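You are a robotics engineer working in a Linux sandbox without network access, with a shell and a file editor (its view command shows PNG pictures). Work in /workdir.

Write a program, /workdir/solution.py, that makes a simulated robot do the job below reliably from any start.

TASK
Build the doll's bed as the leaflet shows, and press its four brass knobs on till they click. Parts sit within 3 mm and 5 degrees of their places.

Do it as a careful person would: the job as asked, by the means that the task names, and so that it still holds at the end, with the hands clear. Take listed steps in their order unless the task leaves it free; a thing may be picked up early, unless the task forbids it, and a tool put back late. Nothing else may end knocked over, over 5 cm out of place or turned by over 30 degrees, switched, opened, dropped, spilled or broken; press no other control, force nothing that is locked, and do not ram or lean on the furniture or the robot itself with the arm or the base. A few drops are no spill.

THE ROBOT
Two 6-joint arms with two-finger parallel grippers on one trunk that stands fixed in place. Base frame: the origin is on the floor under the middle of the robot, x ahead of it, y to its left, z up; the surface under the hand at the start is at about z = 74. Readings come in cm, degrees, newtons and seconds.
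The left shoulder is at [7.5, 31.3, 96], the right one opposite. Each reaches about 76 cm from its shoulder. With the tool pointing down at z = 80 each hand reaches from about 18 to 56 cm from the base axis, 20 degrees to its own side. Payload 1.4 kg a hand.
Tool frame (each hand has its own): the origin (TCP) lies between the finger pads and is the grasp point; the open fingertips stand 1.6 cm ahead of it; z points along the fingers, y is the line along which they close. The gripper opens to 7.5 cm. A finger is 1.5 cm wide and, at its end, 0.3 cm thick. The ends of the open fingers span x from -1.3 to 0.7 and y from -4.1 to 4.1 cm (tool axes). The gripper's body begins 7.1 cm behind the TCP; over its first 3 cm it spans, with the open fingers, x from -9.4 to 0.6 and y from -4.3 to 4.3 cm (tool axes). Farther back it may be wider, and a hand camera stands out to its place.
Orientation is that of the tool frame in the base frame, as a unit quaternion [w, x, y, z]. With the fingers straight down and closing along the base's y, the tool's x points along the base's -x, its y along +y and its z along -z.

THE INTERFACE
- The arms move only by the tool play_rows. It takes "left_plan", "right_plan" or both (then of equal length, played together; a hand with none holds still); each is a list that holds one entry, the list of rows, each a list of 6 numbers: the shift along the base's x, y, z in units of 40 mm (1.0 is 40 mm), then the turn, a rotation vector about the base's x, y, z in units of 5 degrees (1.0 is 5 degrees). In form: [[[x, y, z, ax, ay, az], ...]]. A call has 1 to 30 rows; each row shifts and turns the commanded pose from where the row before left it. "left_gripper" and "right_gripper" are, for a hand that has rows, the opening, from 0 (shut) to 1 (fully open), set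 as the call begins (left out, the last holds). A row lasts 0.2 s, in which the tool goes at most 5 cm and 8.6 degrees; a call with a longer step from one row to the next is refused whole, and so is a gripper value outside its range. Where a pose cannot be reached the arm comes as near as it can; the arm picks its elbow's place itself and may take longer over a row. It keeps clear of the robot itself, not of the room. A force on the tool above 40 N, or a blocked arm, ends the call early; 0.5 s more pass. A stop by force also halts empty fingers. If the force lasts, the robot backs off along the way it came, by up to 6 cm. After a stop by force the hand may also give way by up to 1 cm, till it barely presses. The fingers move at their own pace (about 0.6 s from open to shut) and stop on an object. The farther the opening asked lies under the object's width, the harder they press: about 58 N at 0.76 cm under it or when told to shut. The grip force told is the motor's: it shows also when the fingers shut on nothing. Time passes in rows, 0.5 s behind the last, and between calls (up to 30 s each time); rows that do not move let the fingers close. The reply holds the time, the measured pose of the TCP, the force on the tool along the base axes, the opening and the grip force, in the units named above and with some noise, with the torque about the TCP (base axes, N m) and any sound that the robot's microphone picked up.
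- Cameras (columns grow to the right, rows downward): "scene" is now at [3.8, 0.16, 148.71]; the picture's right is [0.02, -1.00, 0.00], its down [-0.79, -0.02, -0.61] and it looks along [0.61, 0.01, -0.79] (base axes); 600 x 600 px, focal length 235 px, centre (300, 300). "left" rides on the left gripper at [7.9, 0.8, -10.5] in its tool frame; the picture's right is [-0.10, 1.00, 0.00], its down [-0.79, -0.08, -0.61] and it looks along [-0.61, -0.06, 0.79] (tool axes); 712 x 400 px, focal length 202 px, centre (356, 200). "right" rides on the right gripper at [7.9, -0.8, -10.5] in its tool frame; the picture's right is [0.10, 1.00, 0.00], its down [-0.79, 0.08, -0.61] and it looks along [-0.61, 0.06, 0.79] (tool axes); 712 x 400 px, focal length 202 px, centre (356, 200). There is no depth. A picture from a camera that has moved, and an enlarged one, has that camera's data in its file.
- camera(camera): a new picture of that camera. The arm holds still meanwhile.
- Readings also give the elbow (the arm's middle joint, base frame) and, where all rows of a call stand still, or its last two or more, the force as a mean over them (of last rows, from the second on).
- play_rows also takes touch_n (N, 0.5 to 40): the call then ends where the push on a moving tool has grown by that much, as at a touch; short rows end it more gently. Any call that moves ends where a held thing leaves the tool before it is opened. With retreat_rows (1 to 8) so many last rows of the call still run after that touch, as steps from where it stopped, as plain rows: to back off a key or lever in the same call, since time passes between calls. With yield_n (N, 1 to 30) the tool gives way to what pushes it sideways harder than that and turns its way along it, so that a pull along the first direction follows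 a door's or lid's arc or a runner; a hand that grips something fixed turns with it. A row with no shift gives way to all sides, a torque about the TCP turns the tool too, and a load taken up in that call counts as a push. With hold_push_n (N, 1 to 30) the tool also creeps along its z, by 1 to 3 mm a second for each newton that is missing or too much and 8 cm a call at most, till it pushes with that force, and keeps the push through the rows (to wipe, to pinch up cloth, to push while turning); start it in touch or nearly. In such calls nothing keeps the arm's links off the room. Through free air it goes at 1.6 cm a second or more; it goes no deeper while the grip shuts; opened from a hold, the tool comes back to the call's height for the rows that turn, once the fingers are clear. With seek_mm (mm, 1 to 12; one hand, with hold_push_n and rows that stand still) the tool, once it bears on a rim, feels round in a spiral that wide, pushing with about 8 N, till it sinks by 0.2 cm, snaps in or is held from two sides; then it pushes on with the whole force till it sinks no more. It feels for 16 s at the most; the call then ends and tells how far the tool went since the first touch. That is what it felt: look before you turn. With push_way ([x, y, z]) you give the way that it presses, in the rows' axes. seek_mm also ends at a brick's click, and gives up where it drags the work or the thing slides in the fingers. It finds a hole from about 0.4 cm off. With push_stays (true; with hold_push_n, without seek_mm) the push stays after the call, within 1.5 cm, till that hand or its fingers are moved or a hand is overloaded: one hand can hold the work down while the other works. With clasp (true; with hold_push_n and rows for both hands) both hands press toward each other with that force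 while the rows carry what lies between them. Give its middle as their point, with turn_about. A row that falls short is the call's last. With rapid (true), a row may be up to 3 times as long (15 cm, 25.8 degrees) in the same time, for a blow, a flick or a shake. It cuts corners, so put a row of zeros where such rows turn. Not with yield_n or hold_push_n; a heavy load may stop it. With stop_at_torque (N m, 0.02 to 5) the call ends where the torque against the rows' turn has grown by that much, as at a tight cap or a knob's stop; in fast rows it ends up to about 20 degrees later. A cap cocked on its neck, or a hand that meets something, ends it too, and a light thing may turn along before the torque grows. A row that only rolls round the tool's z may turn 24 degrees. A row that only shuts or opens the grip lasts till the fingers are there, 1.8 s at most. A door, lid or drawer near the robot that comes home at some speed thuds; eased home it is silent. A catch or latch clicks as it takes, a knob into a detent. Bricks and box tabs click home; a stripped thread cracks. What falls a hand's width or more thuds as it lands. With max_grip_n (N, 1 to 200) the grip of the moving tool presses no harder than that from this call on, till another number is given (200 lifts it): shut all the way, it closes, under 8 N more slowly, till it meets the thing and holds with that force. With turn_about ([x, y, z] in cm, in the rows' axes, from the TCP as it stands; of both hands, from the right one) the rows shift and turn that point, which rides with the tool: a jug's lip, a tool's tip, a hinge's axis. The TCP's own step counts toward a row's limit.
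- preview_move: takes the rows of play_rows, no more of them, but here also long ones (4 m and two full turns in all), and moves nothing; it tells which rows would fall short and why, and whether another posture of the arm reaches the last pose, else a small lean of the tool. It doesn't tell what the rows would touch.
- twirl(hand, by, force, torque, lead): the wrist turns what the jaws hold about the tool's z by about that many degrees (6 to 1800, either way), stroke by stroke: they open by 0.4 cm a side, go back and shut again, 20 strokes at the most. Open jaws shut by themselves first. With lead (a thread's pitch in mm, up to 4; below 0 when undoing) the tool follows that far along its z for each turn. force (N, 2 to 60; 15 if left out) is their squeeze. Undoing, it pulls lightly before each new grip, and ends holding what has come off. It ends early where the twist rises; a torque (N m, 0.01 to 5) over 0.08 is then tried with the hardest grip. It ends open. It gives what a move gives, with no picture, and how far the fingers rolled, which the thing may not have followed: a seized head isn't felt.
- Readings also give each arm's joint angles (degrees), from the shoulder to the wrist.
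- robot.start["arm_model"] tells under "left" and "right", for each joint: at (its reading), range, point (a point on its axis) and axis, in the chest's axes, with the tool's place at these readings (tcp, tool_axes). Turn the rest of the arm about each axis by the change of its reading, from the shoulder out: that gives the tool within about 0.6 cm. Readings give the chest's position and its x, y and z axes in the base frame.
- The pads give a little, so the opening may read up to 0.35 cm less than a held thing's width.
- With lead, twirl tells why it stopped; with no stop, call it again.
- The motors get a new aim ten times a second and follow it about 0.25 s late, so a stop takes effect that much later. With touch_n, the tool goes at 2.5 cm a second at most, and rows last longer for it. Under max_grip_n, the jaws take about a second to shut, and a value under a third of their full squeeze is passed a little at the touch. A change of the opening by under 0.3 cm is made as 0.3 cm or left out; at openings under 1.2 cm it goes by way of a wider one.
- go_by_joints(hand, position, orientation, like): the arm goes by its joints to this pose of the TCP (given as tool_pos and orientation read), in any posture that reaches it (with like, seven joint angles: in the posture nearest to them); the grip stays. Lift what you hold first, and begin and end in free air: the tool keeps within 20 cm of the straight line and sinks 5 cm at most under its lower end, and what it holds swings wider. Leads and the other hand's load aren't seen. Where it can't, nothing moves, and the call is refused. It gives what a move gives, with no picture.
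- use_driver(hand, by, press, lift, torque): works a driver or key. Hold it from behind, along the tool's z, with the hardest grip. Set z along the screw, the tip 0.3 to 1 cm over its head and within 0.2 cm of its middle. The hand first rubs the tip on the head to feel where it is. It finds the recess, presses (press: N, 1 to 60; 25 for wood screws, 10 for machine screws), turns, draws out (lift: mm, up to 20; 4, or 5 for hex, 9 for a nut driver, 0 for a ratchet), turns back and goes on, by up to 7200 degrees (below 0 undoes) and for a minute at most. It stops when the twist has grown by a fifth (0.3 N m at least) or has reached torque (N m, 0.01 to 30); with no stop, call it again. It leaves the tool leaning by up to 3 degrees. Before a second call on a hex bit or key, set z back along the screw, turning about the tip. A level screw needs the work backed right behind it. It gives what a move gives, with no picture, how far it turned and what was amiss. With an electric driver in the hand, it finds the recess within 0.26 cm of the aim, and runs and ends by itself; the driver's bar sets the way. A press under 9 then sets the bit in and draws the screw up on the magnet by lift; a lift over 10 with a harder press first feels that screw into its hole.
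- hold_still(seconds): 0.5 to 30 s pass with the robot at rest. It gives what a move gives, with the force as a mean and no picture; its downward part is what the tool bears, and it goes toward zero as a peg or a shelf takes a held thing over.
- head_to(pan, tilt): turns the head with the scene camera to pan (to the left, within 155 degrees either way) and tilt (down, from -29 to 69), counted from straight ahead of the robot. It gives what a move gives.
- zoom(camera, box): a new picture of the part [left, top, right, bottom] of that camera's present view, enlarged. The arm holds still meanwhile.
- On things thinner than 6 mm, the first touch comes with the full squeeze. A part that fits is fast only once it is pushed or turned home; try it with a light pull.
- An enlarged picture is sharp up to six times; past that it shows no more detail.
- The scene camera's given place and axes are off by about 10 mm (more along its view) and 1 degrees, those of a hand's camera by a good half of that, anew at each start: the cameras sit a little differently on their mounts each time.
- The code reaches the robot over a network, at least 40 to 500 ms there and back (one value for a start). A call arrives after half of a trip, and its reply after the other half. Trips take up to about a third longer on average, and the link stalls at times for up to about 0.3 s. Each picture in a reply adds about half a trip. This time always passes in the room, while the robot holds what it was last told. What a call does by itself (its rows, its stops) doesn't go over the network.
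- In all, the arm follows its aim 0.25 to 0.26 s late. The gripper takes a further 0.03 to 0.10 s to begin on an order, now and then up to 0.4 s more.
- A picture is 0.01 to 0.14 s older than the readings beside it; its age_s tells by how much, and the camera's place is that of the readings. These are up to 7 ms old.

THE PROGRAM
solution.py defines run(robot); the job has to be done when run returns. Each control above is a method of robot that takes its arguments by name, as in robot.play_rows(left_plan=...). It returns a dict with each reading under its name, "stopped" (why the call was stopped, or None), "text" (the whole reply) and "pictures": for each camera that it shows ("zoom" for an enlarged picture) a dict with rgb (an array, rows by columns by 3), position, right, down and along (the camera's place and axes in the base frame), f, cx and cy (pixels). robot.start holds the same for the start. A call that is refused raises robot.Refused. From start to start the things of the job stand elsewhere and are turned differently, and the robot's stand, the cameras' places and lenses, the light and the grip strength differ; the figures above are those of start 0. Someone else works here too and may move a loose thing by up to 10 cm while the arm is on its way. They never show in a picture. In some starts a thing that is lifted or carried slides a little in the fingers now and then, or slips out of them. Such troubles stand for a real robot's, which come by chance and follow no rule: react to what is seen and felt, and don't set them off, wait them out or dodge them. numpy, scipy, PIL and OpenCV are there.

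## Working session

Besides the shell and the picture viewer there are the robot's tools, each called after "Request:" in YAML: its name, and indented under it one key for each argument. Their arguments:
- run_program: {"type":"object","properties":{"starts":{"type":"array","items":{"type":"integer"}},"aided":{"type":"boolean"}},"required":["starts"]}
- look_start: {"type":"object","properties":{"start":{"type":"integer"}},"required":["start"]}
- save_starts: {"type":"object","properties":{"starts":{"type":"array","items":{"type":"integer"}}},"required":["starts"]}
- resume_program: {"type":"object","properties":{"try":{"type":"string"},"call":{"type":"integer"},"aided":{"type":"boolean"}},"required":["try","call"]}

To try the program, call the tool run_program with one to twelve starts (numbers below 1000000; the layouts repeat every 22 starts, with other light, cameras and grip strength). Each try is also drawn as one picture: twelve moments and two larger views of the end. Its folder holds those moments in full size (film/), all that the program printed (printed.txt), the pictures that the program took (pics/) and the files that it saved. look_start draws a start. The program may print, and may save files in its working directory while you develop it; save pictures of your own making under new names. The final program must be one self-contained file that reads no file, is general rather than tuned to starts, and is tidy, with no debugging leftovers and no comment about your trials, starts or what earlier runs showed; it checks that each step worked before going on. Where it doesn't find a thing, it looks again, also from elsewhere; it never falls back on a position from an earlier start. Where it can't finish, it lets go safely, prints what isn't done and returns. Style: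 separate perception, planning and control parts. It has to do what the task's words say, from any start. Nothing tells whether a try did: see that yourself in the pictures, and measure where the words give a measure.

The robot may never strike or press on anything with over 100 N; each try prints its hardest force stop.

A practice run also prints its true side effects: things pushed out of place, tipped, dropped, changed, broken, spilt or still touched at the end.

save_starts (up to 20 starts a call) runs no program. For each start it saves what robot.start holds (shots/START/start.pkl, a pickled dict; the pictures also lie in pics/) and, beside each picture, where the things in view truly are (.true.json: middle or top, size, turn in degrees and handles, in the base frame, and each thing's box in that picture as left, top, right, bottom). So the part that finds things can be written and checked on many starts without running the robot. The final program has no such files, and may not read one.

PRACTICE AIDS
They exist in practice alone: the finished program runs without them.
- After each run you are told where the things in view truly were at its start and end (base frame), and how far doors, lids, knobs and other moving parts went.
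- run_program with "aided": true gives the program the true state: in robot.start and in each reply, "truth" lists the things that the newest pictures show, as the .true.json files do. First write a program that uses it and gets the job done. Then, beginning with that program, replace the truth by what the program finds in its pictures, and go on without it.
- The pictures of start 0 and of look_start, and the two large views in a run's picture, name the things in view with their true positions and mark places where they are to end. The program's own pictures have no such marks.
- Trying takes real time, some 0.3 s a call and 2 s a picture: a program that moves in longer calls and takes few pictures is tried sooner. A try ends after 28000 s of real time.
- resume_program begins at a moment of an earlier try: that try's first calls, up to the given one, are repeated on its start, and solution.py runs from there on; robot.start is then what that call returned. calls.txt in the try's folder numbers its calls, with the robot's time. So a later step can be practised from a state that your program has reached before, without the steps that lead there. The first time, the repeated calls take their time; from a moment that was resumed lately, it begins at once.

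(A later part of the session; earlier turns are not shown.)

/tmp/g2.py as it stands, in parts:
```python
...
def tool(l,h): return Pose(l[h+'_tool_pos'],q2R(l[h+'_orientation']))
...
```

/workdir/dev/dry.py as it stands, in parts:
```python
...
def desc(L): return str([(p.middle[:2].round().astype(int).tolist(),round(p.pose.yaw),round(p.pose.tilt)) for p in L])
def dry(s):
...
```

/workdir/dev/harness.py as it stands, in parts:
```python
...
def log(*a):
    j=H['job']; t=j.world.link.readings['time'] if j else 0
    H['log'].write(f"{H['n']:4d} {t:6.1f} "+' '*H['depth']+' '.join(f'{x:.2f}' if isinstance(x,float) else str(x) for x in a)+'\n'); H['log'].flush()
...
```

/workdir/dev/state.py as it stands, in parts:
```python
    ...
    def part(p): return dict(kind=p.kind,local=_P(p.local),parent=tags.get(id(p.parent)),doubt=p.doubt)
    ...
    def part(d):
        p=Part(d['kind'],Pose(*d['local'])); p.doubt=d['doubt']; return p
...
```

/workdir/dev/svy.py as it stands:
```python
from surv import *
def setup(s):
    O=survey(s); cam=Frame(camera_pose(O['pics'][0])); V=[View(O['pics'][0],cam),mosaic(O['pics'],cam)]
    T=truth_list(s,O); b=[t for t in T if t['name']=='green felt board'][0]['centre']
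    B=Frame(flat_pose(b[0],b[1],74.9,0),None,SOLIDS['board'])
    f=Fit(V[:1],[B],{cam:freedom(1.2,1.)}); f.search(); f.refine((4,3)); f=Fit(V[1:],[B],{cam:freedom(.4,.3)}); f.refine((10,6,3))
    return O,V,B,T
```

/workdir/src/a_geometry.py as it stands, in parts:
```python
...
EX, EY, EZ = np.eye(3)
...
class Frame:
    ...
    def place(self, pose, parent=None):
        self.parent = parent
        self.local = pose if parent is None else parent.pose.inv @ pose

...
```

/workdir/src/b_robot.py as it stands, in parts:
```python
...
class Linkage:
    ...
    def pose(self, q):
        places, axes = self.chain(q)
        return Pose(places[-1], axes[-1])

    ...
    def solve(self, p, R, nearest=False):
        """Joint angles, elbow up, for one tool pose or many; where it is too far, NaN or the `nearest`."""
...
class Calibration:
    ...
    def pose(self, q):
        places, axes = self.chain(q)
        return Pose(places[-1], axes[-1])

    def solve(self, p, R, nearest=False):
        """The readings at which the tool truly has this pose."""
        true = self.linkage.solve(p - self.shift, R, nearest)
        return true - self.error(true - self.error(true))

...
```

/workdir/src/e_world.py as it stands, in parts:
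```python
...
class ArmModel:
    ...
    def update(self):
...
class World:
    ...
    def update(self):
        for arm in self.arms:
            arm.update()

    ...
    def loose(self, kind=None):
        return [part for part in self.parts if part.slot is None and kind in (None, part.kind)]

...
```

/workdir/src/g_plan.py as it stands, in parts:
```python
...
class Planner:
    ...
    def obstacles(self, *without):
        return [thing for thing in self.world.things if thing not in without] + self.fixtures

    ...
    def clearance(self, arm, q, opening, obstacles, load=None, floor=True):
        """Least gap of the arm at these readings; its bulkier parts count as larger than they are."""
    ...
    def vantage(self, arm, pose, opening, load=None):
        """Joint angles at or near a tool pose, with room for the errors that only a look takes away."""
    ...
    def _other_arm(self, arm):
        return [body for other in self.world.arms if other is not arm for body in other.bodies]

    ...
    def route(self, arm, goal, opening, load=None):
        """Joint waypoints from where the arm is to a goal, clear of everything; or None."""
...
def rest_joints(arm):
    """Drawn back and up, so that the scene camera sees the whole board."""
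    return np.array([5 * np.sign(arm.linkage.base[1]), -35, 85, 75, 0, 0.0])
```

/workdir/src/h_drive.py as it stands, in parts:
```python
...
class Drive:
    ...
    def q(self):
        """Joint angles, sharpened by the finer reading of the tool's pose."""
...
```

```bash
cd /workdir; python - <<'EOF'
import sys; sys.path.insert(0,'/workdir/dev')
import dry
from dry import *
od=dry.do
def do(P,c,log,tag,slot=None):
    W=P.world; a=c.arm; p0=c.part.pose
    od(P,c,log,tag,slot)
    if '!R2' in log[-1]:
        print(desc(W.loose()),'pick',p0.p,c.pick.R.round(2),'rel',c.release.p)
        q0=a.calibration.solve(c.pick.p+EZ*5,c.pick.R); t=c.release@c.grasp.local; q1=a.calibration.solve(t.p+EZ*5,t.R); print(q0.round(),q1.round())
        c.part.parent=a.tool; c.part.local=c.grasp.local.inv
        v=P.vantage(a,a.calibration.pose(q1),2.2,c.part); print(v.round(),[P.clearance(a,q,2.2,P.obstacles(c.part),c.part) for q in (q0,q1,v)])
        for r in (0,2,4,9,15,22):
            print(r,[(q.round(),P.clearance(a,q,2.2,P.obstacles(c.part),c.part).round(1)) for q in (a.calibration.solve(c.pick.p+EZ*(5+r),c.pick.R),a.calibration.solve(a.calibration.pose(v).p+EZ*r,t.R))])
        c.part.place(c.settled)
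dry.do=do; dry.dry(18)
EOF
```

```text
Traceback (most recent call last):
  File "<stdin>", line 4, in <module>
AttributeError: 'function' object has no attribute 'do'
```

```bash
cd /workdir; cat > /tmp/d18.py <<'EOF'
import sys; sys.path.insert(0,'/workdir/dev')
from dry import *
import dry as DD
od=DD.do
def do(P,c,log,tag,slot=None):
    W=P.world; a=c.arm; p0=c.part.pose
    od(P,c,log,tag,slot)
    if '!R2' in log[-1]:
        print(desc(W.loose()),'pick',p0.p,c.pick.R.round(2),'rel',c.release.p)
        q0=a.calibration.solve(c.pick.p+EZ*5,c.pick.R); t=c.release@c.grasp.local; q1=a.calibration.solve(t.p+EZ*5,t.R); print(q0.round(),q1.round())
        c.part.parent=a.tool; c.part.local=c.grasp.local.inv
        v=P.vantage(a,a.calibration.pose(q1),2.2,c.part); print(v.round(),[P.clearance(a,q,2.2,P.obstacles(c.part),c.part) for q in (q0,q1,v)])
        for r in (0,2,4,9,15,22):
            print(r,[(q.round(),P.clearance(a,q,2.2,P.obstacles(c.part),c.part).round(1)) for q in (a.calibration.solve(c.pick.p+EZ*(5+r),c.pick.R),a.calibration.solve(a.calibration.pose(v).p+EZ*r,t.R))])
        c.part.place(c.settled)
DD.do=do; DD.dry(18)
EOF
python /tmp/d18.py
```

```text
[([38, 24], 134, 90), ([38, -31], -36, 90), ([42, -22], 9, 90), ([39, -37], -159, 90)] pick [ 43.38 -40.98  75.1 ] [[-0.65 -0.39  0.65]
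 [-0.28  0.92  0.28]
 [-0.71 -0.   -0.71]] rel [38.38 24.7  76.2 ]
[-27.  20. 131.  -4. -33. -40.] [66. 66. 48. 25. 26.  6.]
[65. 69. 44. 27. 25.  5.] [np.float64(4.141897270202636), np.float64(0.6014213562011719), np.float64(1.2177330970764162)]
0 [(array([-27.,  20., 131.,  -4., -33., -40.]), np.float64(4.1)), (array([65., 69., 44., 27., 25.,  5.]), np.float64(1.2))]
2 [(array([-27.,  17., 130.,   1., -33., -40.]), np.float64(5.5)), (array([65., 68., 41., 30., 25.,  5.]), np.float64(1.2))]
4 [(array([-27.,  14., 128.,   6., -33., -40.]), np.float64(7.2)), (array([65., 67., 37., 34., 25.,  5.]), np.float64(1.2))]
9 [(array([-27.,   8., 122.,  18., -33., -40.]), np.float64(8.0)), (array([nan, nan, nan, nan, nan, nan]), np.float64(nan))]
15 [(array([-27.,   3., 113.,  32., -33., -40.]), np.float64(9.5)), (array([nan, nan, nan, nan, nan, nan]), np.float64(nan))]
22 [(array([-27.,   2.,  98.,  48., -33., -40.]), np.float64(11.7)), (array([nan, nan, nan, nan, nan, nan]), np.float64(nan))]
18 n15 y2 3s csL6 ckR3 ckR5 eL2 eR2 _L5 rR2/1 rL2/0 sL1 sL1 sL1 sL1 sL6~ pR3 pR1 _R11!R2 kL2/2 kR1/2 kR3/0 kR1/0 = 20 12s
```

```bash
cd /workdir; cat > /tmp/d18.py <<'EOF'
import sys; sys.path.insert(0,'/workdir/dev')
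from dry import *
import dry as DD
od=DD.do
def do(P,c,log,tag,slot=None):
    W=P.world; a=c.arm; p0=c.part.pose
    od(P,c,log,tag,slot)
    if '!R2' in log[-1]:
        o=[x for x in W.arms if x is not a][0]; print('rest tool',o.tool.pose.p)
        q0=a.calibration.solve(c.pick.p+EZ*5,c.pick.R); t=c.release@c.grasp.local; q1=a.calibration.solve(t.p+EZ*5,t.R); keep=a.drive.q
        c.part.parent=a.tool; c.part.local=c.grasp.local.inv
        v=P.vantage(a,a.calibration.pose(q1),2.2,c.part)
        for q in (v,v-(0,12,0,0,0,0),v-(0,24,0,0,0,0)): print([(getattr(b,'kind','fx'),round(float(g),1)) for b in P.obstacles(c.part)+P._other_arm(a) if (g:=P.clearance(a,q,2.2,[b],c.part,False))<3])
        for j1 in (5,15,25,35):
            o.drive.q=rest_joints(o)*(j1/5,1,1,1,1,1); a.drive.q=q0; W.update(); print(j1,o.tool.pose.p.round(),bool(P.route(a,v,2.2,c.part)))
        c.part.place(c.settled); a.drive.q=keep
DD.do=do; DD.dry(18)
EOF
python /tmp/d18.py | head -9
```

```text
rest tool [ 24.86  31.65 120.58]
[('tall panel', 2.4), ('tall end', 1.2), ('fx', 1.4)]
[('fx', 0.6), ('fx', 2.6)]
[('fx', 0.7), ('fx', 1.8), ('fx', 2.6)]
5 [ 25.  32. 121.] False
15 [ 24.  35. 121.] False
25 [ 23.  38. 121.] False
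35 [ 22.  41. 121.] False
18 n15 y2 4s csL6 ckR3 ckR5 eL2 eR2 _L5 rR2/1 rL2/0 sL1 sL1 sL1 sL1 sL6~ pR3 pR1 _R11!R2 kL2/2 kR1/2 kR3/0 kR1/0 = 20 13s
```

```bash
cd /workdir; ls; ls src dev bak; wc -l src/*.py; cat dev/cfg.json; cat /tmp/d18.py; ls runs | tail -12
```

```text
bak
dev
pics
runs
shots
solution.py
src
start0
bak:
src_1120
src_1200
src_1220
src_1500
src_1840
src_1900
src_1940
src_2200

dev:
b.sh
base.py
build.sh
cfg.json
draw.py
dry.py
dryall.sh
ed.py
env.py
ev.sh
fric.py
harness.py
kin.py
layouts.json
mock.py
mont.py
param.py
rail.py
rail2.py
resurvey.py
rp.py
seg.sh
shape.py
sq.py
stat.py
state.py
surv.py
svy.py
truth.py
util.py
why.py
x_drift.py
x_press.py

src:
a_geometry.py
b_models.py
b_robot.py
c_fit.py
d_find.py
e_world.py
f_grasps.py
g_plan.py
h_drive.py
i_hand.py
j_job.py
   264 src/a_geometry.py
   115 src/b_models.py
   213 src/b_robot.py
   302 src/c_fit.py
   295 src/d_find.py
   305 src/e_world.py
   254 src/f_grasps.py
   413 src/g_plan.py
   162 src/h_drive.py
   408 src/i_hand.py
   244 src/j_job.py
  2975 total
{"setbacks":3,"limit":900,"stage":4,"resume":["019_start24",144]}
import sys; sys.path.insert(0,'/workdir/dev')
from dry import *
import dry as DD
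od=DD.do
def do(P,c,log,tag,slot=None):
    W=P.world; a=c.arm; p0=c.part.pose
    od(P,c,log,tag,slot)
    if '!R2' in log[-1]:
        o=[x for x in W.arms if x is not a][0]; print('rest tool',o.tool.pose.p)
        q0=a.calibration.solve(c.pick.p+EZ*5,c.pick.R); t=c.release@c.grasp.local; q1=a.calibration.solve(t.p+EZ*5,t.R); keep=a.drive.q
        c.part.parent=a.tool; c.part.local=c.grasp.local.inv
        v=P.vantage(a,a.calibration.pose(q1),2.2,c.part)
        for q in (v,v-(0,12,0,0,0,0),v-(0,24,0,0,0,0)): print([(getattr(b,'kind','fx'),round(float(g),1)) for b in P.obstacles(c.part)+P._other_arm(a) if (g:=P.clearance(a,q,2.2,[b],c.part,False))<3])
        for j1 in (5,15,25,35):
            o.drive.q=rest_joints(o)*(j1/5,1,1,1,1,1); a.drive.q=q0; W.update(); print(j1,o.tool.pose.p.round(),bool(P.route(a,v,2.2,c.part)))
        c.part.place(c.settled); a.drive.q=keep
DD.do=do; DD.dry(18)
018_start15
018_start6
018_start9
019_start10
019_start12
019_start15
019_start19
019_start24
019_start25
019_start4
019_start5
020_start24
```

```bash
cd /workdir; cat src/g_plan.py
```

```text
# ======================================================================================
# Planning: reach, clearance, routes and the order of moves
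# ======================================================================================

class Carry:
    """One pick and put: the tool's pose at the pick, and the part's pose when let go."""

    def __init__(self, part, arm, grasp, pick, release, cost):
        self.part, self.arm, self.grasp, self.pick, self.release = part, arm, grasp, pick, release
        self.cost, self.settled = cost, None


def cheapest(carries):
    return min((carry for carry in carries if carry), key=lambda carry: carry.cost, default=None)


def gap_between(part, bodies):
    balls = part.solid.balls
    return (box_gaps(part.pose(balls[:, :3]), bodies) - balls[:, 3]).min()


def stacked(poses):
    return np.array([pose.p for pose in poses]), np.array([pose.R for pose in poses])


def chained(a, b):
    """Each pose of one stack chained with each of another."""
    return (a[0][..., None, :] + np.einsum("...ij,nj->...ni", a[1], b[0]), a[1][..., None, :, :] @ b[1])


class Planner:
    LIFT, LOW_LIFT, FALL = 5.0, 2.8, 0.2
    PLAY = 0.55
    LOW_MARGIN, HIGH_MARGIN = np.array([4, 4, 15, 4, 4, 4]), np.array([4, 4, 9, 4, 4, 4])
    TRANSIT_GAP = 2.2
    BEAM = screen((-6, 6, -10, 10, 0, 70))  # along the scene camera's line of sight

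    def __init__(self, world):
        self.world = world
        behind = BOARD_HALF[0] + 2
        keep_out = screen((behind, 70, -25, 25, -1, 8), (behind + 2, 70, -25, 25, -1, 27),
                          (behind + 2, 70, -80, 80, -1, 4), (-60, 70, -100, -70, -1, 100))
        self.fixtures = [Frame(Pose(), world.board, keep_out),
                         Frame(Pose(), None, screen(*(np.transpose(b).ravel() for b in TRUNK_BOXES)))]
        self.slots = []

    def obstacles(self, *without):
        return [thing for thing in self.world.things if thing not in without] + self.fixtures

    def last_slot(self, kind):
        return [slot for slot in self.slots if slot.kind == kind][-1]

    def ghosts(self, slots):
        """The parts that the bed still lacks, as bodies in their places."""
        return [Frame(slot.pose, None, SOLIDS[slot.kind]) for slot in slots if slot.part is None]

    def _gaps(self, centres, radii, obstacles, floor):
        """Least distance of each set of balls from the obstacles and from what they stand on."""
        flat = centres.reshape(-1, 3)
        low, high = flat.min(0), flat.max(0)
        near = [body for body in obstacles if norm(np.clip(middle := body.pose(body.solid.centre), low, high) - middle)
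                < body.solid.radius + 10]
        gaps = box_gaps(centres, near)
        if floor:
            table = centres[..., 2] - self.world.board.pose.p[2] + BOARD_THICK
            gaps = np.minimum(gaps, np.minimum(table, box_gaps(centres, [self.world.board])) + 0.15)
        return (gaps - radii).min(-1)

    def clearance(self, arm, q, opening, obstacles, load=None, floor=True):
        """Least gap of the arm at these readings; its bulkier parts count as larger than they are."""
        places, axes = arm.calibration.chain(q)
        hand = gripper_balls(opening)
        hand[:, 3] += 0.5 * (hand[:, 2] < -4.5)
        if load is not None:
            hand = np.vstack([hand, np.c_[load.local(load.solid.balls[:, :3]), load.solid.balls[:, 3]]])
        sets = [(places[-1], axes[-1], hand)] + [(places[k], axes[k], balls + (0, 0, 0, 1))
                                                 for k, balls in LINK_BALLS.items()]
        centres = np.concatenate([p[..., None, :] + balls[:, :3] @ np.swapaxes(R, -1, -2) for p, R, balls in sets], -2)
        return self._gaps(centres, np.concatenate([balls[:, 3] for *_, balls in sets]), obstacles, floor)

    def _strain(self, arm, q):
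        room = np.minimum(q - arm.linkage.low - self.LOW_MARGIN, arm.linkage.high - self.HIGH_MARGIN - q)
        room = np.nan_to_num(room, nan=-1).min(-1)
        return np.where(room > 0, ramp(room, 14, 0), np.inf)

    def rate(self, arm, p, R, opening, width, rise, obstacles=None):
        """Cost of coming down by `rise` to each tool pose and closing there; without obstacles, an estimate."""
        cost = np.full(p.shape[:-1], np.inf)
        corners = box(-0.5, 0.6, -opening / 2, opening / 2, TIP_Z, TIP_Z)[::2]
        corners = np.vstack([corners, box(-9.8, 0.6, -4.9, 4.9, -5.4, -5.4)[::2], (12, 0, -10.5)])
        lowest = p[..., 2] + (R[..., 2, :] @ corners.T).min(-1)
        pick = (lowest > floor_at(self.world.board, p[..., 0], p[..., 1]) - 0.9 * (obstacles is not None)) & (R[..., 2, 2] < 0.3)
        p, R = p[pick], R[pick]
        qs = [arm.calibration.solve(p + EZ * rise * share, R) for share in (0, 1)]
        own = np.maximum(*(self._strain(arm, q) for q in qs))
        own += ramp(np.linalg.norm(p - arm.linkage.base, axis=1), 40, 70) + np.nan_to_num(ramp(qs[0][:, 2], 50, 37))
        within = np.isfinite(own)
        if obstacles is not None and within.any():
            low, high = (q[within] for q in qs)
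            gap = self.clearance(arm, np.array([low, (2 * low + high) / 3, high]), opening, obstacles).min(0)
            gap = np.minimum(gap, self.clearance(arm, low, width, []))
            own[within] += np.where(gap > 0.2, 2 * ramp(gap, 0.55, 0.2), np.inf)
        cost[pick] = own
        return cost

    def options(self, arm, kind, grasps, poses, rise, obstacles=None, picking=False):
        """For each pose of a part and each grasp: the least cost, and the symmetry that gives it."""
        turns, extra = zip(*symmetries(kind))
        p, R = chained(chained(stacked(poses), stacked(turns)),
                       stacked([grasp.approach if picking else grasp.local for grasp in grasps]))
        jaws = [((grasp.span if picking else grasp.width) + 2 * self.PLAY, grasp.width) for grasp in grasps]
        cost = np.zeros(p.shape[:-1])
        for jaw in set(jaws):
            same = np.all(np.equal(jaws, jaw), 1)
            cost[..., same] = self.rate(arm, p[:, :, same], R[:, :, same], *jaw, rise, obstacles)
        cost += np.array(extra)[:, None]
        return cost.min(1), cost.argmin(1)

    def picks(self, part, arm, grasps, obstacles, rise=LIFT):
        """The grasps that can take a part as it lies, each with its cost and tool pose, best first."""
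        if not grasps:
            return []
        cost, turn = self.options(arm, part.kind, grasps, [part.pose], rise, obstacles, picking=True)
        turns = symmetries(part.kind)
        return sorted(((c + grasp.cost, grasp, part.pose @ turns[k][0] @ grasp.approach)
                       for c, k, grasp in zip(cost[0], turn[0], grasps) if np.isfinite(c)), key=first)

    def _carry(self, part, arm, picks, pose, rise, obstacles):
        if not picks:
            return None
        put, turn = self.options(arm, part.kind, [grasp for _, grasp, _ in picks], [pose], rise, obstacles)
        k = np.argmin(total := put[0] + [cost for cost, _, _ in picks])
        release = pose @ symmetries(part.kind)[turn[0, k]][0]
        return Carry(part, arm, *picks[k][1:], release, total[k]) if np.isfinite(total[k]) else None

    @staticmethod
    def _grasps(part, rough):
        return (rough_grasps if rough else grasps_of)(part.kind, nearest_roll(part.kind, part.pose))

    def direct(self, part, slot, rough=False, ghosts=(), exact=True):
        """The cheapest way of taking a part to its slot in one grip, or None."""
        if rough and part.kind == "knob":
            return None
        grasps = self._grasps(part, rough)
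        at_pick, at_put = (self.obstacles(*w) + list(ghosts) if exact else None for w in ((), (part,)))
        return cheapest(self._carry(part, arm, self.picks(part, arm, grasps, at_pick), slot.pose,
                                    HOVER[part.kind], at_put) for arm in self.world.arms)

    def handle(self, part, ghosts=()):
        """The best grasp on a part of the bed, to press it or to shift it; or None."""
        grasps, obstacles = grasps_of(part.kind), self.obstacles()
        if part.kind == "knob":
            grasps = pressing_grasps()
        elif part.kind == "rail":
            grasps, obstacles = straddling_grasps(), self.obstacles(part)
        return cheapest(Carry(part, arm, grasp, tool, part.pose, cost) for arm in self.world.arms for cost, grasp, tool
                        in self.picks(part, arm, grasps, obstacles + list(ghosts), self.LOW_LIFT)[:1])

    def room_before(self, kind):
        """What the bed takes up on the felt by the time that parts of a kind have their turn."""
        if family(kind) == "end" or kind == "rail" and self.slots[1].part is None:
            return self.ghosts(self.slots[:{"tall end": 0, "short end": 1, "rail": 2}[kind]])
        middle = self.slots[0].pose.toward(self.slots[1].pose, 0.5)
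        return [Frame(middle, None, screen((-9.6, 9.6, -16.1, 16.1, 0, 7.5)))] + self.ghosts(self.slots[:2])

    def _spots(self, part, obstacles, count=300):
        """Free places on the felt, each as the pose of letting go, the pose after, and a cost."""
        random, board, solid = np.random.default_rng(0), self.world.board.pose, part.solid
        roll = nearest_roll(part.kind, part.pose)
        if part.kind == "knob":
            rolls, count = [(90, 90)], count // 2
        elif part.family == "end" or roll == 0:
            rolls = [(0, 0)]
        else:
            rolls = [(roll - 53 * np.sign(roll), roll - 90 * np.sign(roll)), (roll, roll)]
        tries = count * (60 if part.kind == "rail" else 15)
        shares = random.random((tries, 2)) ** (1.6, 1)
        middles = board(np.c_[2 - BOARD_HALF + shares * (2 * BOARD_HALF - (9, 4)), np.zeros(tries)])
        yaws = random.uniform(0, 360, tries)
        lying = resting(part.kind, rot(EX, rolls[0][1]), 0, 0, 0)
        spread = lying(solid.balls[:, :3]) @ np.swapaxes(spin(2, yaws), 1, 2)
        borne = middles[:, None] + spread * (0.7 if part.kind in ("slat", "rail") else 1)
        inside = np.all(np.abs(board.inv(borne)[..., :2]) < BOARD_HALF - 2, (1, 2))
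        gaps = np.zeros(tries)
        gaps[inside] = np.min([box_gaps((middles[:, None] + spread)[inside] + EZ * rise, obstacles) - solid.balls[:, 3]
                               for rise in (0, self.LIFT)], (0, 2))
        spots = []
        for k in np.flatnonzero(gaps > (3.5 if len(rolls) > 1 else 1.8))[:count]:
            angles = rolls[k % len(rolls)]
            release, after = (resting(part.kind, rot(EZ, yaws[k]) @ rot(EX, angle), *middles[k]) for angle in angles)
            spots.append((release.shifted(EZ * self.FALL * (1 + (angles[0] != angles[1]))), after,
                          1.5 * ramp(gaps[k], 6, 1.8)))
        return spots

    def park(self, part, slot, rough=False, for_long=False):
        """A carry to a free place from which the part goes best to its slot, or None."""
        arms, kind = self.world.arms, part.kind
        picks = [self.picks(part, arm, self._grasps(part, rough), self.obstacles()) for arm in arms]
        bed = self.room_before(kind) if for_long else []
        spots = self._spots(part, self.obstacles(part) + bed) if any(picks) and part.family != "panel" else []
        if not spots:
            return None
        release, settled, crowding = zip(*spots)
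        earlier = self.ghosts(self.slots[:self.slots.index(slot)])
        fixed = self.obstacles(*self.world.loose(), self.world.holder) + earlier
        seated = Part(kind, slot.pose)
        puts = [self.picks(seated, arm, grasps_of(kind), fixed, HOVER[kind]) for arm in arms]

        def legs(ends, poses):
            cost = np.full((len(arms), len(poses)), np.inf)
            for k, (arm, own) in enumerate(zip(arms, ends)):
                if own:
                    before, grasps, _ = zip(*own[:14])
                    cost[k] = (self.options(arm, kind, grasps, poses, self.LIFT)[0] + before).min(1)
            return cost

        there, onward = legs(picks, release), legs(puts, settled)
        away = np.array([[norm((pose.p - arm.linkage.base)[:2]) for pose in settled] for arm in arms])
        detour = (12 + away.max(0) / 20 + 10 * ramp(away.min(0), 44, 62)
                  + [abs(nearest_roll(kind, pose)) / 15 * (kind != "knob") for pose in settled])
        hopeful, safe = (there.min(0) + ahead + crowding for ahead in (np.minimum(onward.min(0), detour), detour))
        best = None
        for k in dict.fromkeys([*np.argsort(hopeful)[:40], *np.argsort(safe)[:20]]):
            if hopeful[k] >= (best.cost - 0.7 if best else np.inf):
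                continue
            a, b = there[:, k].argmin(), onward[:, k].argmin()
            carry = self._carry(part, arms[a], picks[a][:30], release[k], self.LIFT, self.obstacles(part))
            after = Part(kind, settled[k])
            if carry and not (for_long and self.in_the_way(after)):
                again = self.picks(after, arms[b], [grasp for _, grasp, _ in puts[b]],
                                   self.obstacles(part) + earlier + [after])
                ahead = {grasp: cost - grasp.cost for cost, grasp, _ in puts[b]}
                carry.settled = settled[k]
                carry.cost += min([detour[k]] + [cost + ahead[grasp] for cost, grasp, _ in again]) + crowding[k]
                best = cheapest((best, carry))
        return best

    def put_aside(self, part, arm, origin, taken_at):
        """A carry that takes a held part to a free place on the felt, or back to where it lay.

        Where its grip allows neither, the tool goes back to where it took the part.
        """
        grasp, obstacles = Grasp(part.local.inv, arm.opening, 0), self.obstacles(part)
        aloft = 50 * (origin.p[2] > self.world.BOARD_LEVEL + 2.5)
        spots = [((taken_at @ part.local).shifted(EZ * 2 * self.FALL), origin, 99),
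                 (origin.shifted(EZ * self.FALL), origin, 1.5 + aloft)]
        spots += self._spots(part, obstacles + self.room_before(part.kind))
        cost, turn = self.options(arm, part.kind, [grasp], [spot[0] for spot in spots], self.LIFT, obstacles)
        k = np.argmin(cost[:, 0] + [spot[2] for spot in spots])
        carry = Carry(part, arm, grasp, None, spots[k][0] @ symmetries(part.kind)[turn[k, 0]][0], cost[k, 0])
        carry.settled = spots[k][1]
        return carry

    def next_carry(self, parts, slot, for_long=False):
        """The best next move toward filling a slot with one of these parts, or None."""
        best = None
        for parking, rough, extra in ((False, False, 0), (True, False, 2), (False, True, 2), (True, True, 5)):
            if best and best.cost < extra + 3 or for_long and not parking:
                continue
            carry = cheapest(self.park(part, slot, rough, for_long) if parking else self.direct(part, slot, rough)
                             for part in parts)
            if carry:
                carry.cost += 2 * parking
            best = cheapest((best, carry))
        return best

    def in_the_way(self, part):
        """Whether a loose part lies in the bed's room, or so near that it couldn't be taken later."""
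        room = self.room_before(part.kind)
        gap = gap_between(part, room)
        if part.family in ("panel", "holder") or gap > 12:
            return False
        if gap < (4 if part.family == "end" else 1.2):
            return True
        turn = self.slots.index(self.last_slot(part.kind)) - (part.kind == "rail" and self.slots[1].part is None)
        before = [Frame(slot.actual, None, SOLIDS[slot.kind]) for slot in self.slots[:turn]]
        now, then = (min([9] + [pick[0] for arm in self.world.arms for pick in
                                self.picks(part, arm, self._grasps(part, False), self.fixtures + bed)[:1]])
                     for bed in ([], before))
        return then > now + 3 or then == 9

    def choose_site(self):
        """Lays the bed along the board's near edge, where it takes the fewest moves to build."""
        board, ranked = self.world.board.pose, []
        for y in np.arange(-26, 26.1, 1.5):
            self.slots = bed_slots(board @ Pose((10.4 - BOARD_HALF[0], y, 0)))
            if max(abs(slot.pose.p[1]) for slot in self.slots[:2]) < 40:
                ranked.append((self._site_cost(), self.slots))
        ranked.sort(key=first)
        best = (np.inf, ranked[0][1])
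        for cost, self.slots in ranked:
            if cost < best[0]:
                best = min(best, (cost + self._reach_cost(), self.slots), key=first)
        self.slots = best[1]

    def _site_cost(self):
        cost = 0.0
        for thing in self.world.things:
            weight = {"rail": 8, "end": 0, "panel": 100, "holder": 100}.get(thing.family, 4)
            if weight:
                gap = gap_between(thing, self.room_before(thing.kind))
                cost += weight * ramp(gap, 3.0 if weight == 100 else 6.0, 1.2)
            if thing.family in ("end", "rail", "slat"):
                carry = self.direct(thing, self.last_slot(thing.kind), exact=False)
                cost += min(carry.cost if carry else np.inf, 6)
        return cost

    def _reach_cost(self):
        """The cost of the steps that leave no choice: the far rail, the panels and the far knobs."""
        ends, rail = self.ghosts(self.slots[:2]), Part("rail", self.slots[2].pose)
        costs = [min([60] + [pick[0] for arm in self.world.arms for pick in
                             self.picks(rail, arm, grasps_of("rail"), ends + self.fixtures, HOVER["rail"])[:1]])]
        things, self.world.parts = self.world.parts, self.world.loose("tall panel") + self.world.loose("short panel")
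        for slot in self.slots[9:11]:
            for panel in self.world.loose(slot.kind):
                carry = self.direct(panel, slot, ghosts=ends)
                costs.append(carry.cost if carry else 60)
                self.world.parts = [part for part in self.world.parts if part is not panel]
        for slot in self.slots[11:13]:
            carry = self.handle(Part("knob", slot.pose), ends)
            costs.append(1.5 * carry.cost if carry else 60)
        self.world.parts = things
        return sum(costs)

    def vantage(self, arm, pose, opening, load=None):
        """Joint angles at or near a tool pose, with room for the errors that only a look takes away."""
        offsets = np.mgrid[-3:3.1:1.5, -3:3.1:1.5, 0:4.1:2].reshape(3, -1).T
        offsets = offsets[np.argsort(np.linalg.norm(offsets, axis=1))]
        q = arm.calibration.solve(pose.p + offsets * np.array([1, 0.5])[:, None, None], pose.R + 0 * offsets[..., None])
        within = np.all(arm.linkage.room(q) > 2, 0)
        if not within.any():
            return q[0, 0]
        gaps, midway = self.clearance(arm, q[:, within], opening, self.obstacles(load), load)
        merit = np.minimum(gaps, self.TRANSIT_GAP + 0.3) - 0.15 * np.linalg.norm(offsets[within], axis=1)
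        merit -= 1.5 * ramp(q[0, within, 2], 40, 24)
        return q[0, within][np.argmax(merit - 5 * (midway < min(gaps[0], 1.0) - 0.1))]

    def _other_arm(self, arm):
        return [body for other in self.world.arms if other is not arm for body in other.bodies]

    def lookout(self, arm, slot):
        """Joint angles from which the idle arm's camera sees a joint from the side, or None."""
        focus = joint_points(slot.kind, slot.gate) + EZ * 0.3
        middle, side = focus.mean(0), np.sign(arm.linkage.base[1])
        bearing, height, away, roll = (values.ravel() for values in np.meshgrid(
            side * np.arange(45, 151, 15), (15, 25, 35, 47), (30, 38, 48, 60), (-45, 0, 45)))
        R = spin(2, bearing + 180) @ spin(1, 90 + height) @ spin(2, roll)
        ways, R = -R[..., 2], R @ rot(EY, 18)
        eyes = middle + ways * away[:, None]
        q = arm.calibration.solve(eyes - R @ arm.camera.local.p, R)
        sight = unit(self.world.scene.pose.p - middle)
        merit = np.linalg.norm(cross(ways, sight), axis=1) * np.minimum(1, 42 / away) - 0.15 * self._strain(arm, q)
        q, eyes, merit = (values[np.isfinite(merit)] for values in (q, eyes, merit))
        if not len(q):
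            return None
        working = self._other_arm(arm)
        screens = working + [part for part in self.world.parts
                             if part.slot and part.slot not in slot.supports]
        points, eyes = np.tile(focus, (len(q), 1)), np.repeat(eyes, len(focus), 0)
        hidden = np.any([body.solid.hides(body.pose.inv(points), body.pose.inv(eyes), 0.4) for body in screens], 0)
        merit -= 0.6 * hidden.reshape(len(q), -1).mean(1) + 0.0008 * np.abs(q - arm.q).max(1)
        lowered = [Frame(body.pose.shifted(-EZ * HOVER[slot.kind]), None, body.solid) for body in working]
        beam = Frame(Pose(middle, swing(EZ, sight)), None, self.BEAM)
        rooms = [self.clearance(arm, q, arm.opening, bodies, floor=False)
                 for bodies in (self.obstacles(), working + lowered, [beam])]
        merit -= 0.2 * ramp(rooms[1], 9, 5) + 0.3 * ramp(rooms[2], 3, -2)
        clear = (rooms[0] > 3) & (rooms[1] > 5) & (rooms[2] > -2)
        return q[clear][np.argmax(merit[clear])] if clear.any() else None

    def route(self, arm, goal, opening, load=None):
        """Joint waypoints from where the arm is to a goal, clear of everything; or None."""
        overhung = [body for body in self.fixtures[:1] if load is not None and gap_between(load, [body]) < 0.5]
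        obstacles = [body for body in self.obstacles(load) if body not in overhung] + self._other_arm(arm)
        start = arm.q
        ends = self.clearance(arm, np.array([start, goal]), opening, obstacles, load)
        tools = [arm.calibration.pose(q) for q in (start, goal)]

        def raised(q, tool):
            upward = [arm.calibration.solve(tool.p + EZ * rise, tool.R) for rise in (4, 9, 15, 22)]
            upward = [[node] for node in upward if arm.linkage.room(node) > 3]
            tipped = [nodes + [(nodes or [q])[0] - (0, angle, 0, 0, 0, 0)]
                      for nodes in [[]] + upward[:2] for angle in (12, 24, 36)]
            outward = [[q + (angle * np.sign(arm.linkage.base[1]), 0, 0, 0, 0, 0)] for angle in (15, 30)]
            return [[q] + nodes for nodes in [[]] + upward + tipped + outward]

        def shortfall(a, b):
            key = a.tobytes() + b.tobytes()
            if key not in checked:
                qs = np.linspace(a, b, int(np.abs(b - a).max() / 2) + 2)
                places = arm.calibration.chain(qs)[0][-1]
                needed = np.min([gap - 0.15 + 0.25 * np.maximum(np.linalg.norm(places - tool.p, axis=1) - 4, 0)
                                 for gap, tool in zip(ends, tools)], 0)
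                checked[key] = np.max(np.minimum(needed, self.TRANSIT_GAP)
                                      - self.clearance(arm, qs, opening, obstacles, load))
            return checked[key]

        checked, paths = {}, []
        for a, b in itertools.product(raised(start, tools[0]), raised(goal, tools[1])):
            paths += [a + b[::-1], a + [rest_joints(arm)] + b[::-1]]
        paths.sort(key=lambda path: np.sum(np.linalg.norm(np.diff(path, axis=0) * (1, 1, 1, .6, .5, .3), axis=1) + 5))
        for allowed in (0.0, 0.7):
            for path in paths:
                legs = sorted(zip(path, path[1:]), key=lambda leg: np.abs(leg[1] - leg[0]).max())
                if all(shortfall(a, b) <= allowed for a, b in legs):
                    return path[1:]
        return None


def rest_joints(arm):
    """Drawn back and up, so that the scene camera sees the whole board."""
    return np.array([5 * np.sign(arm.linkage.base[1]), -35, 85, 75, 0, 0.0])
```

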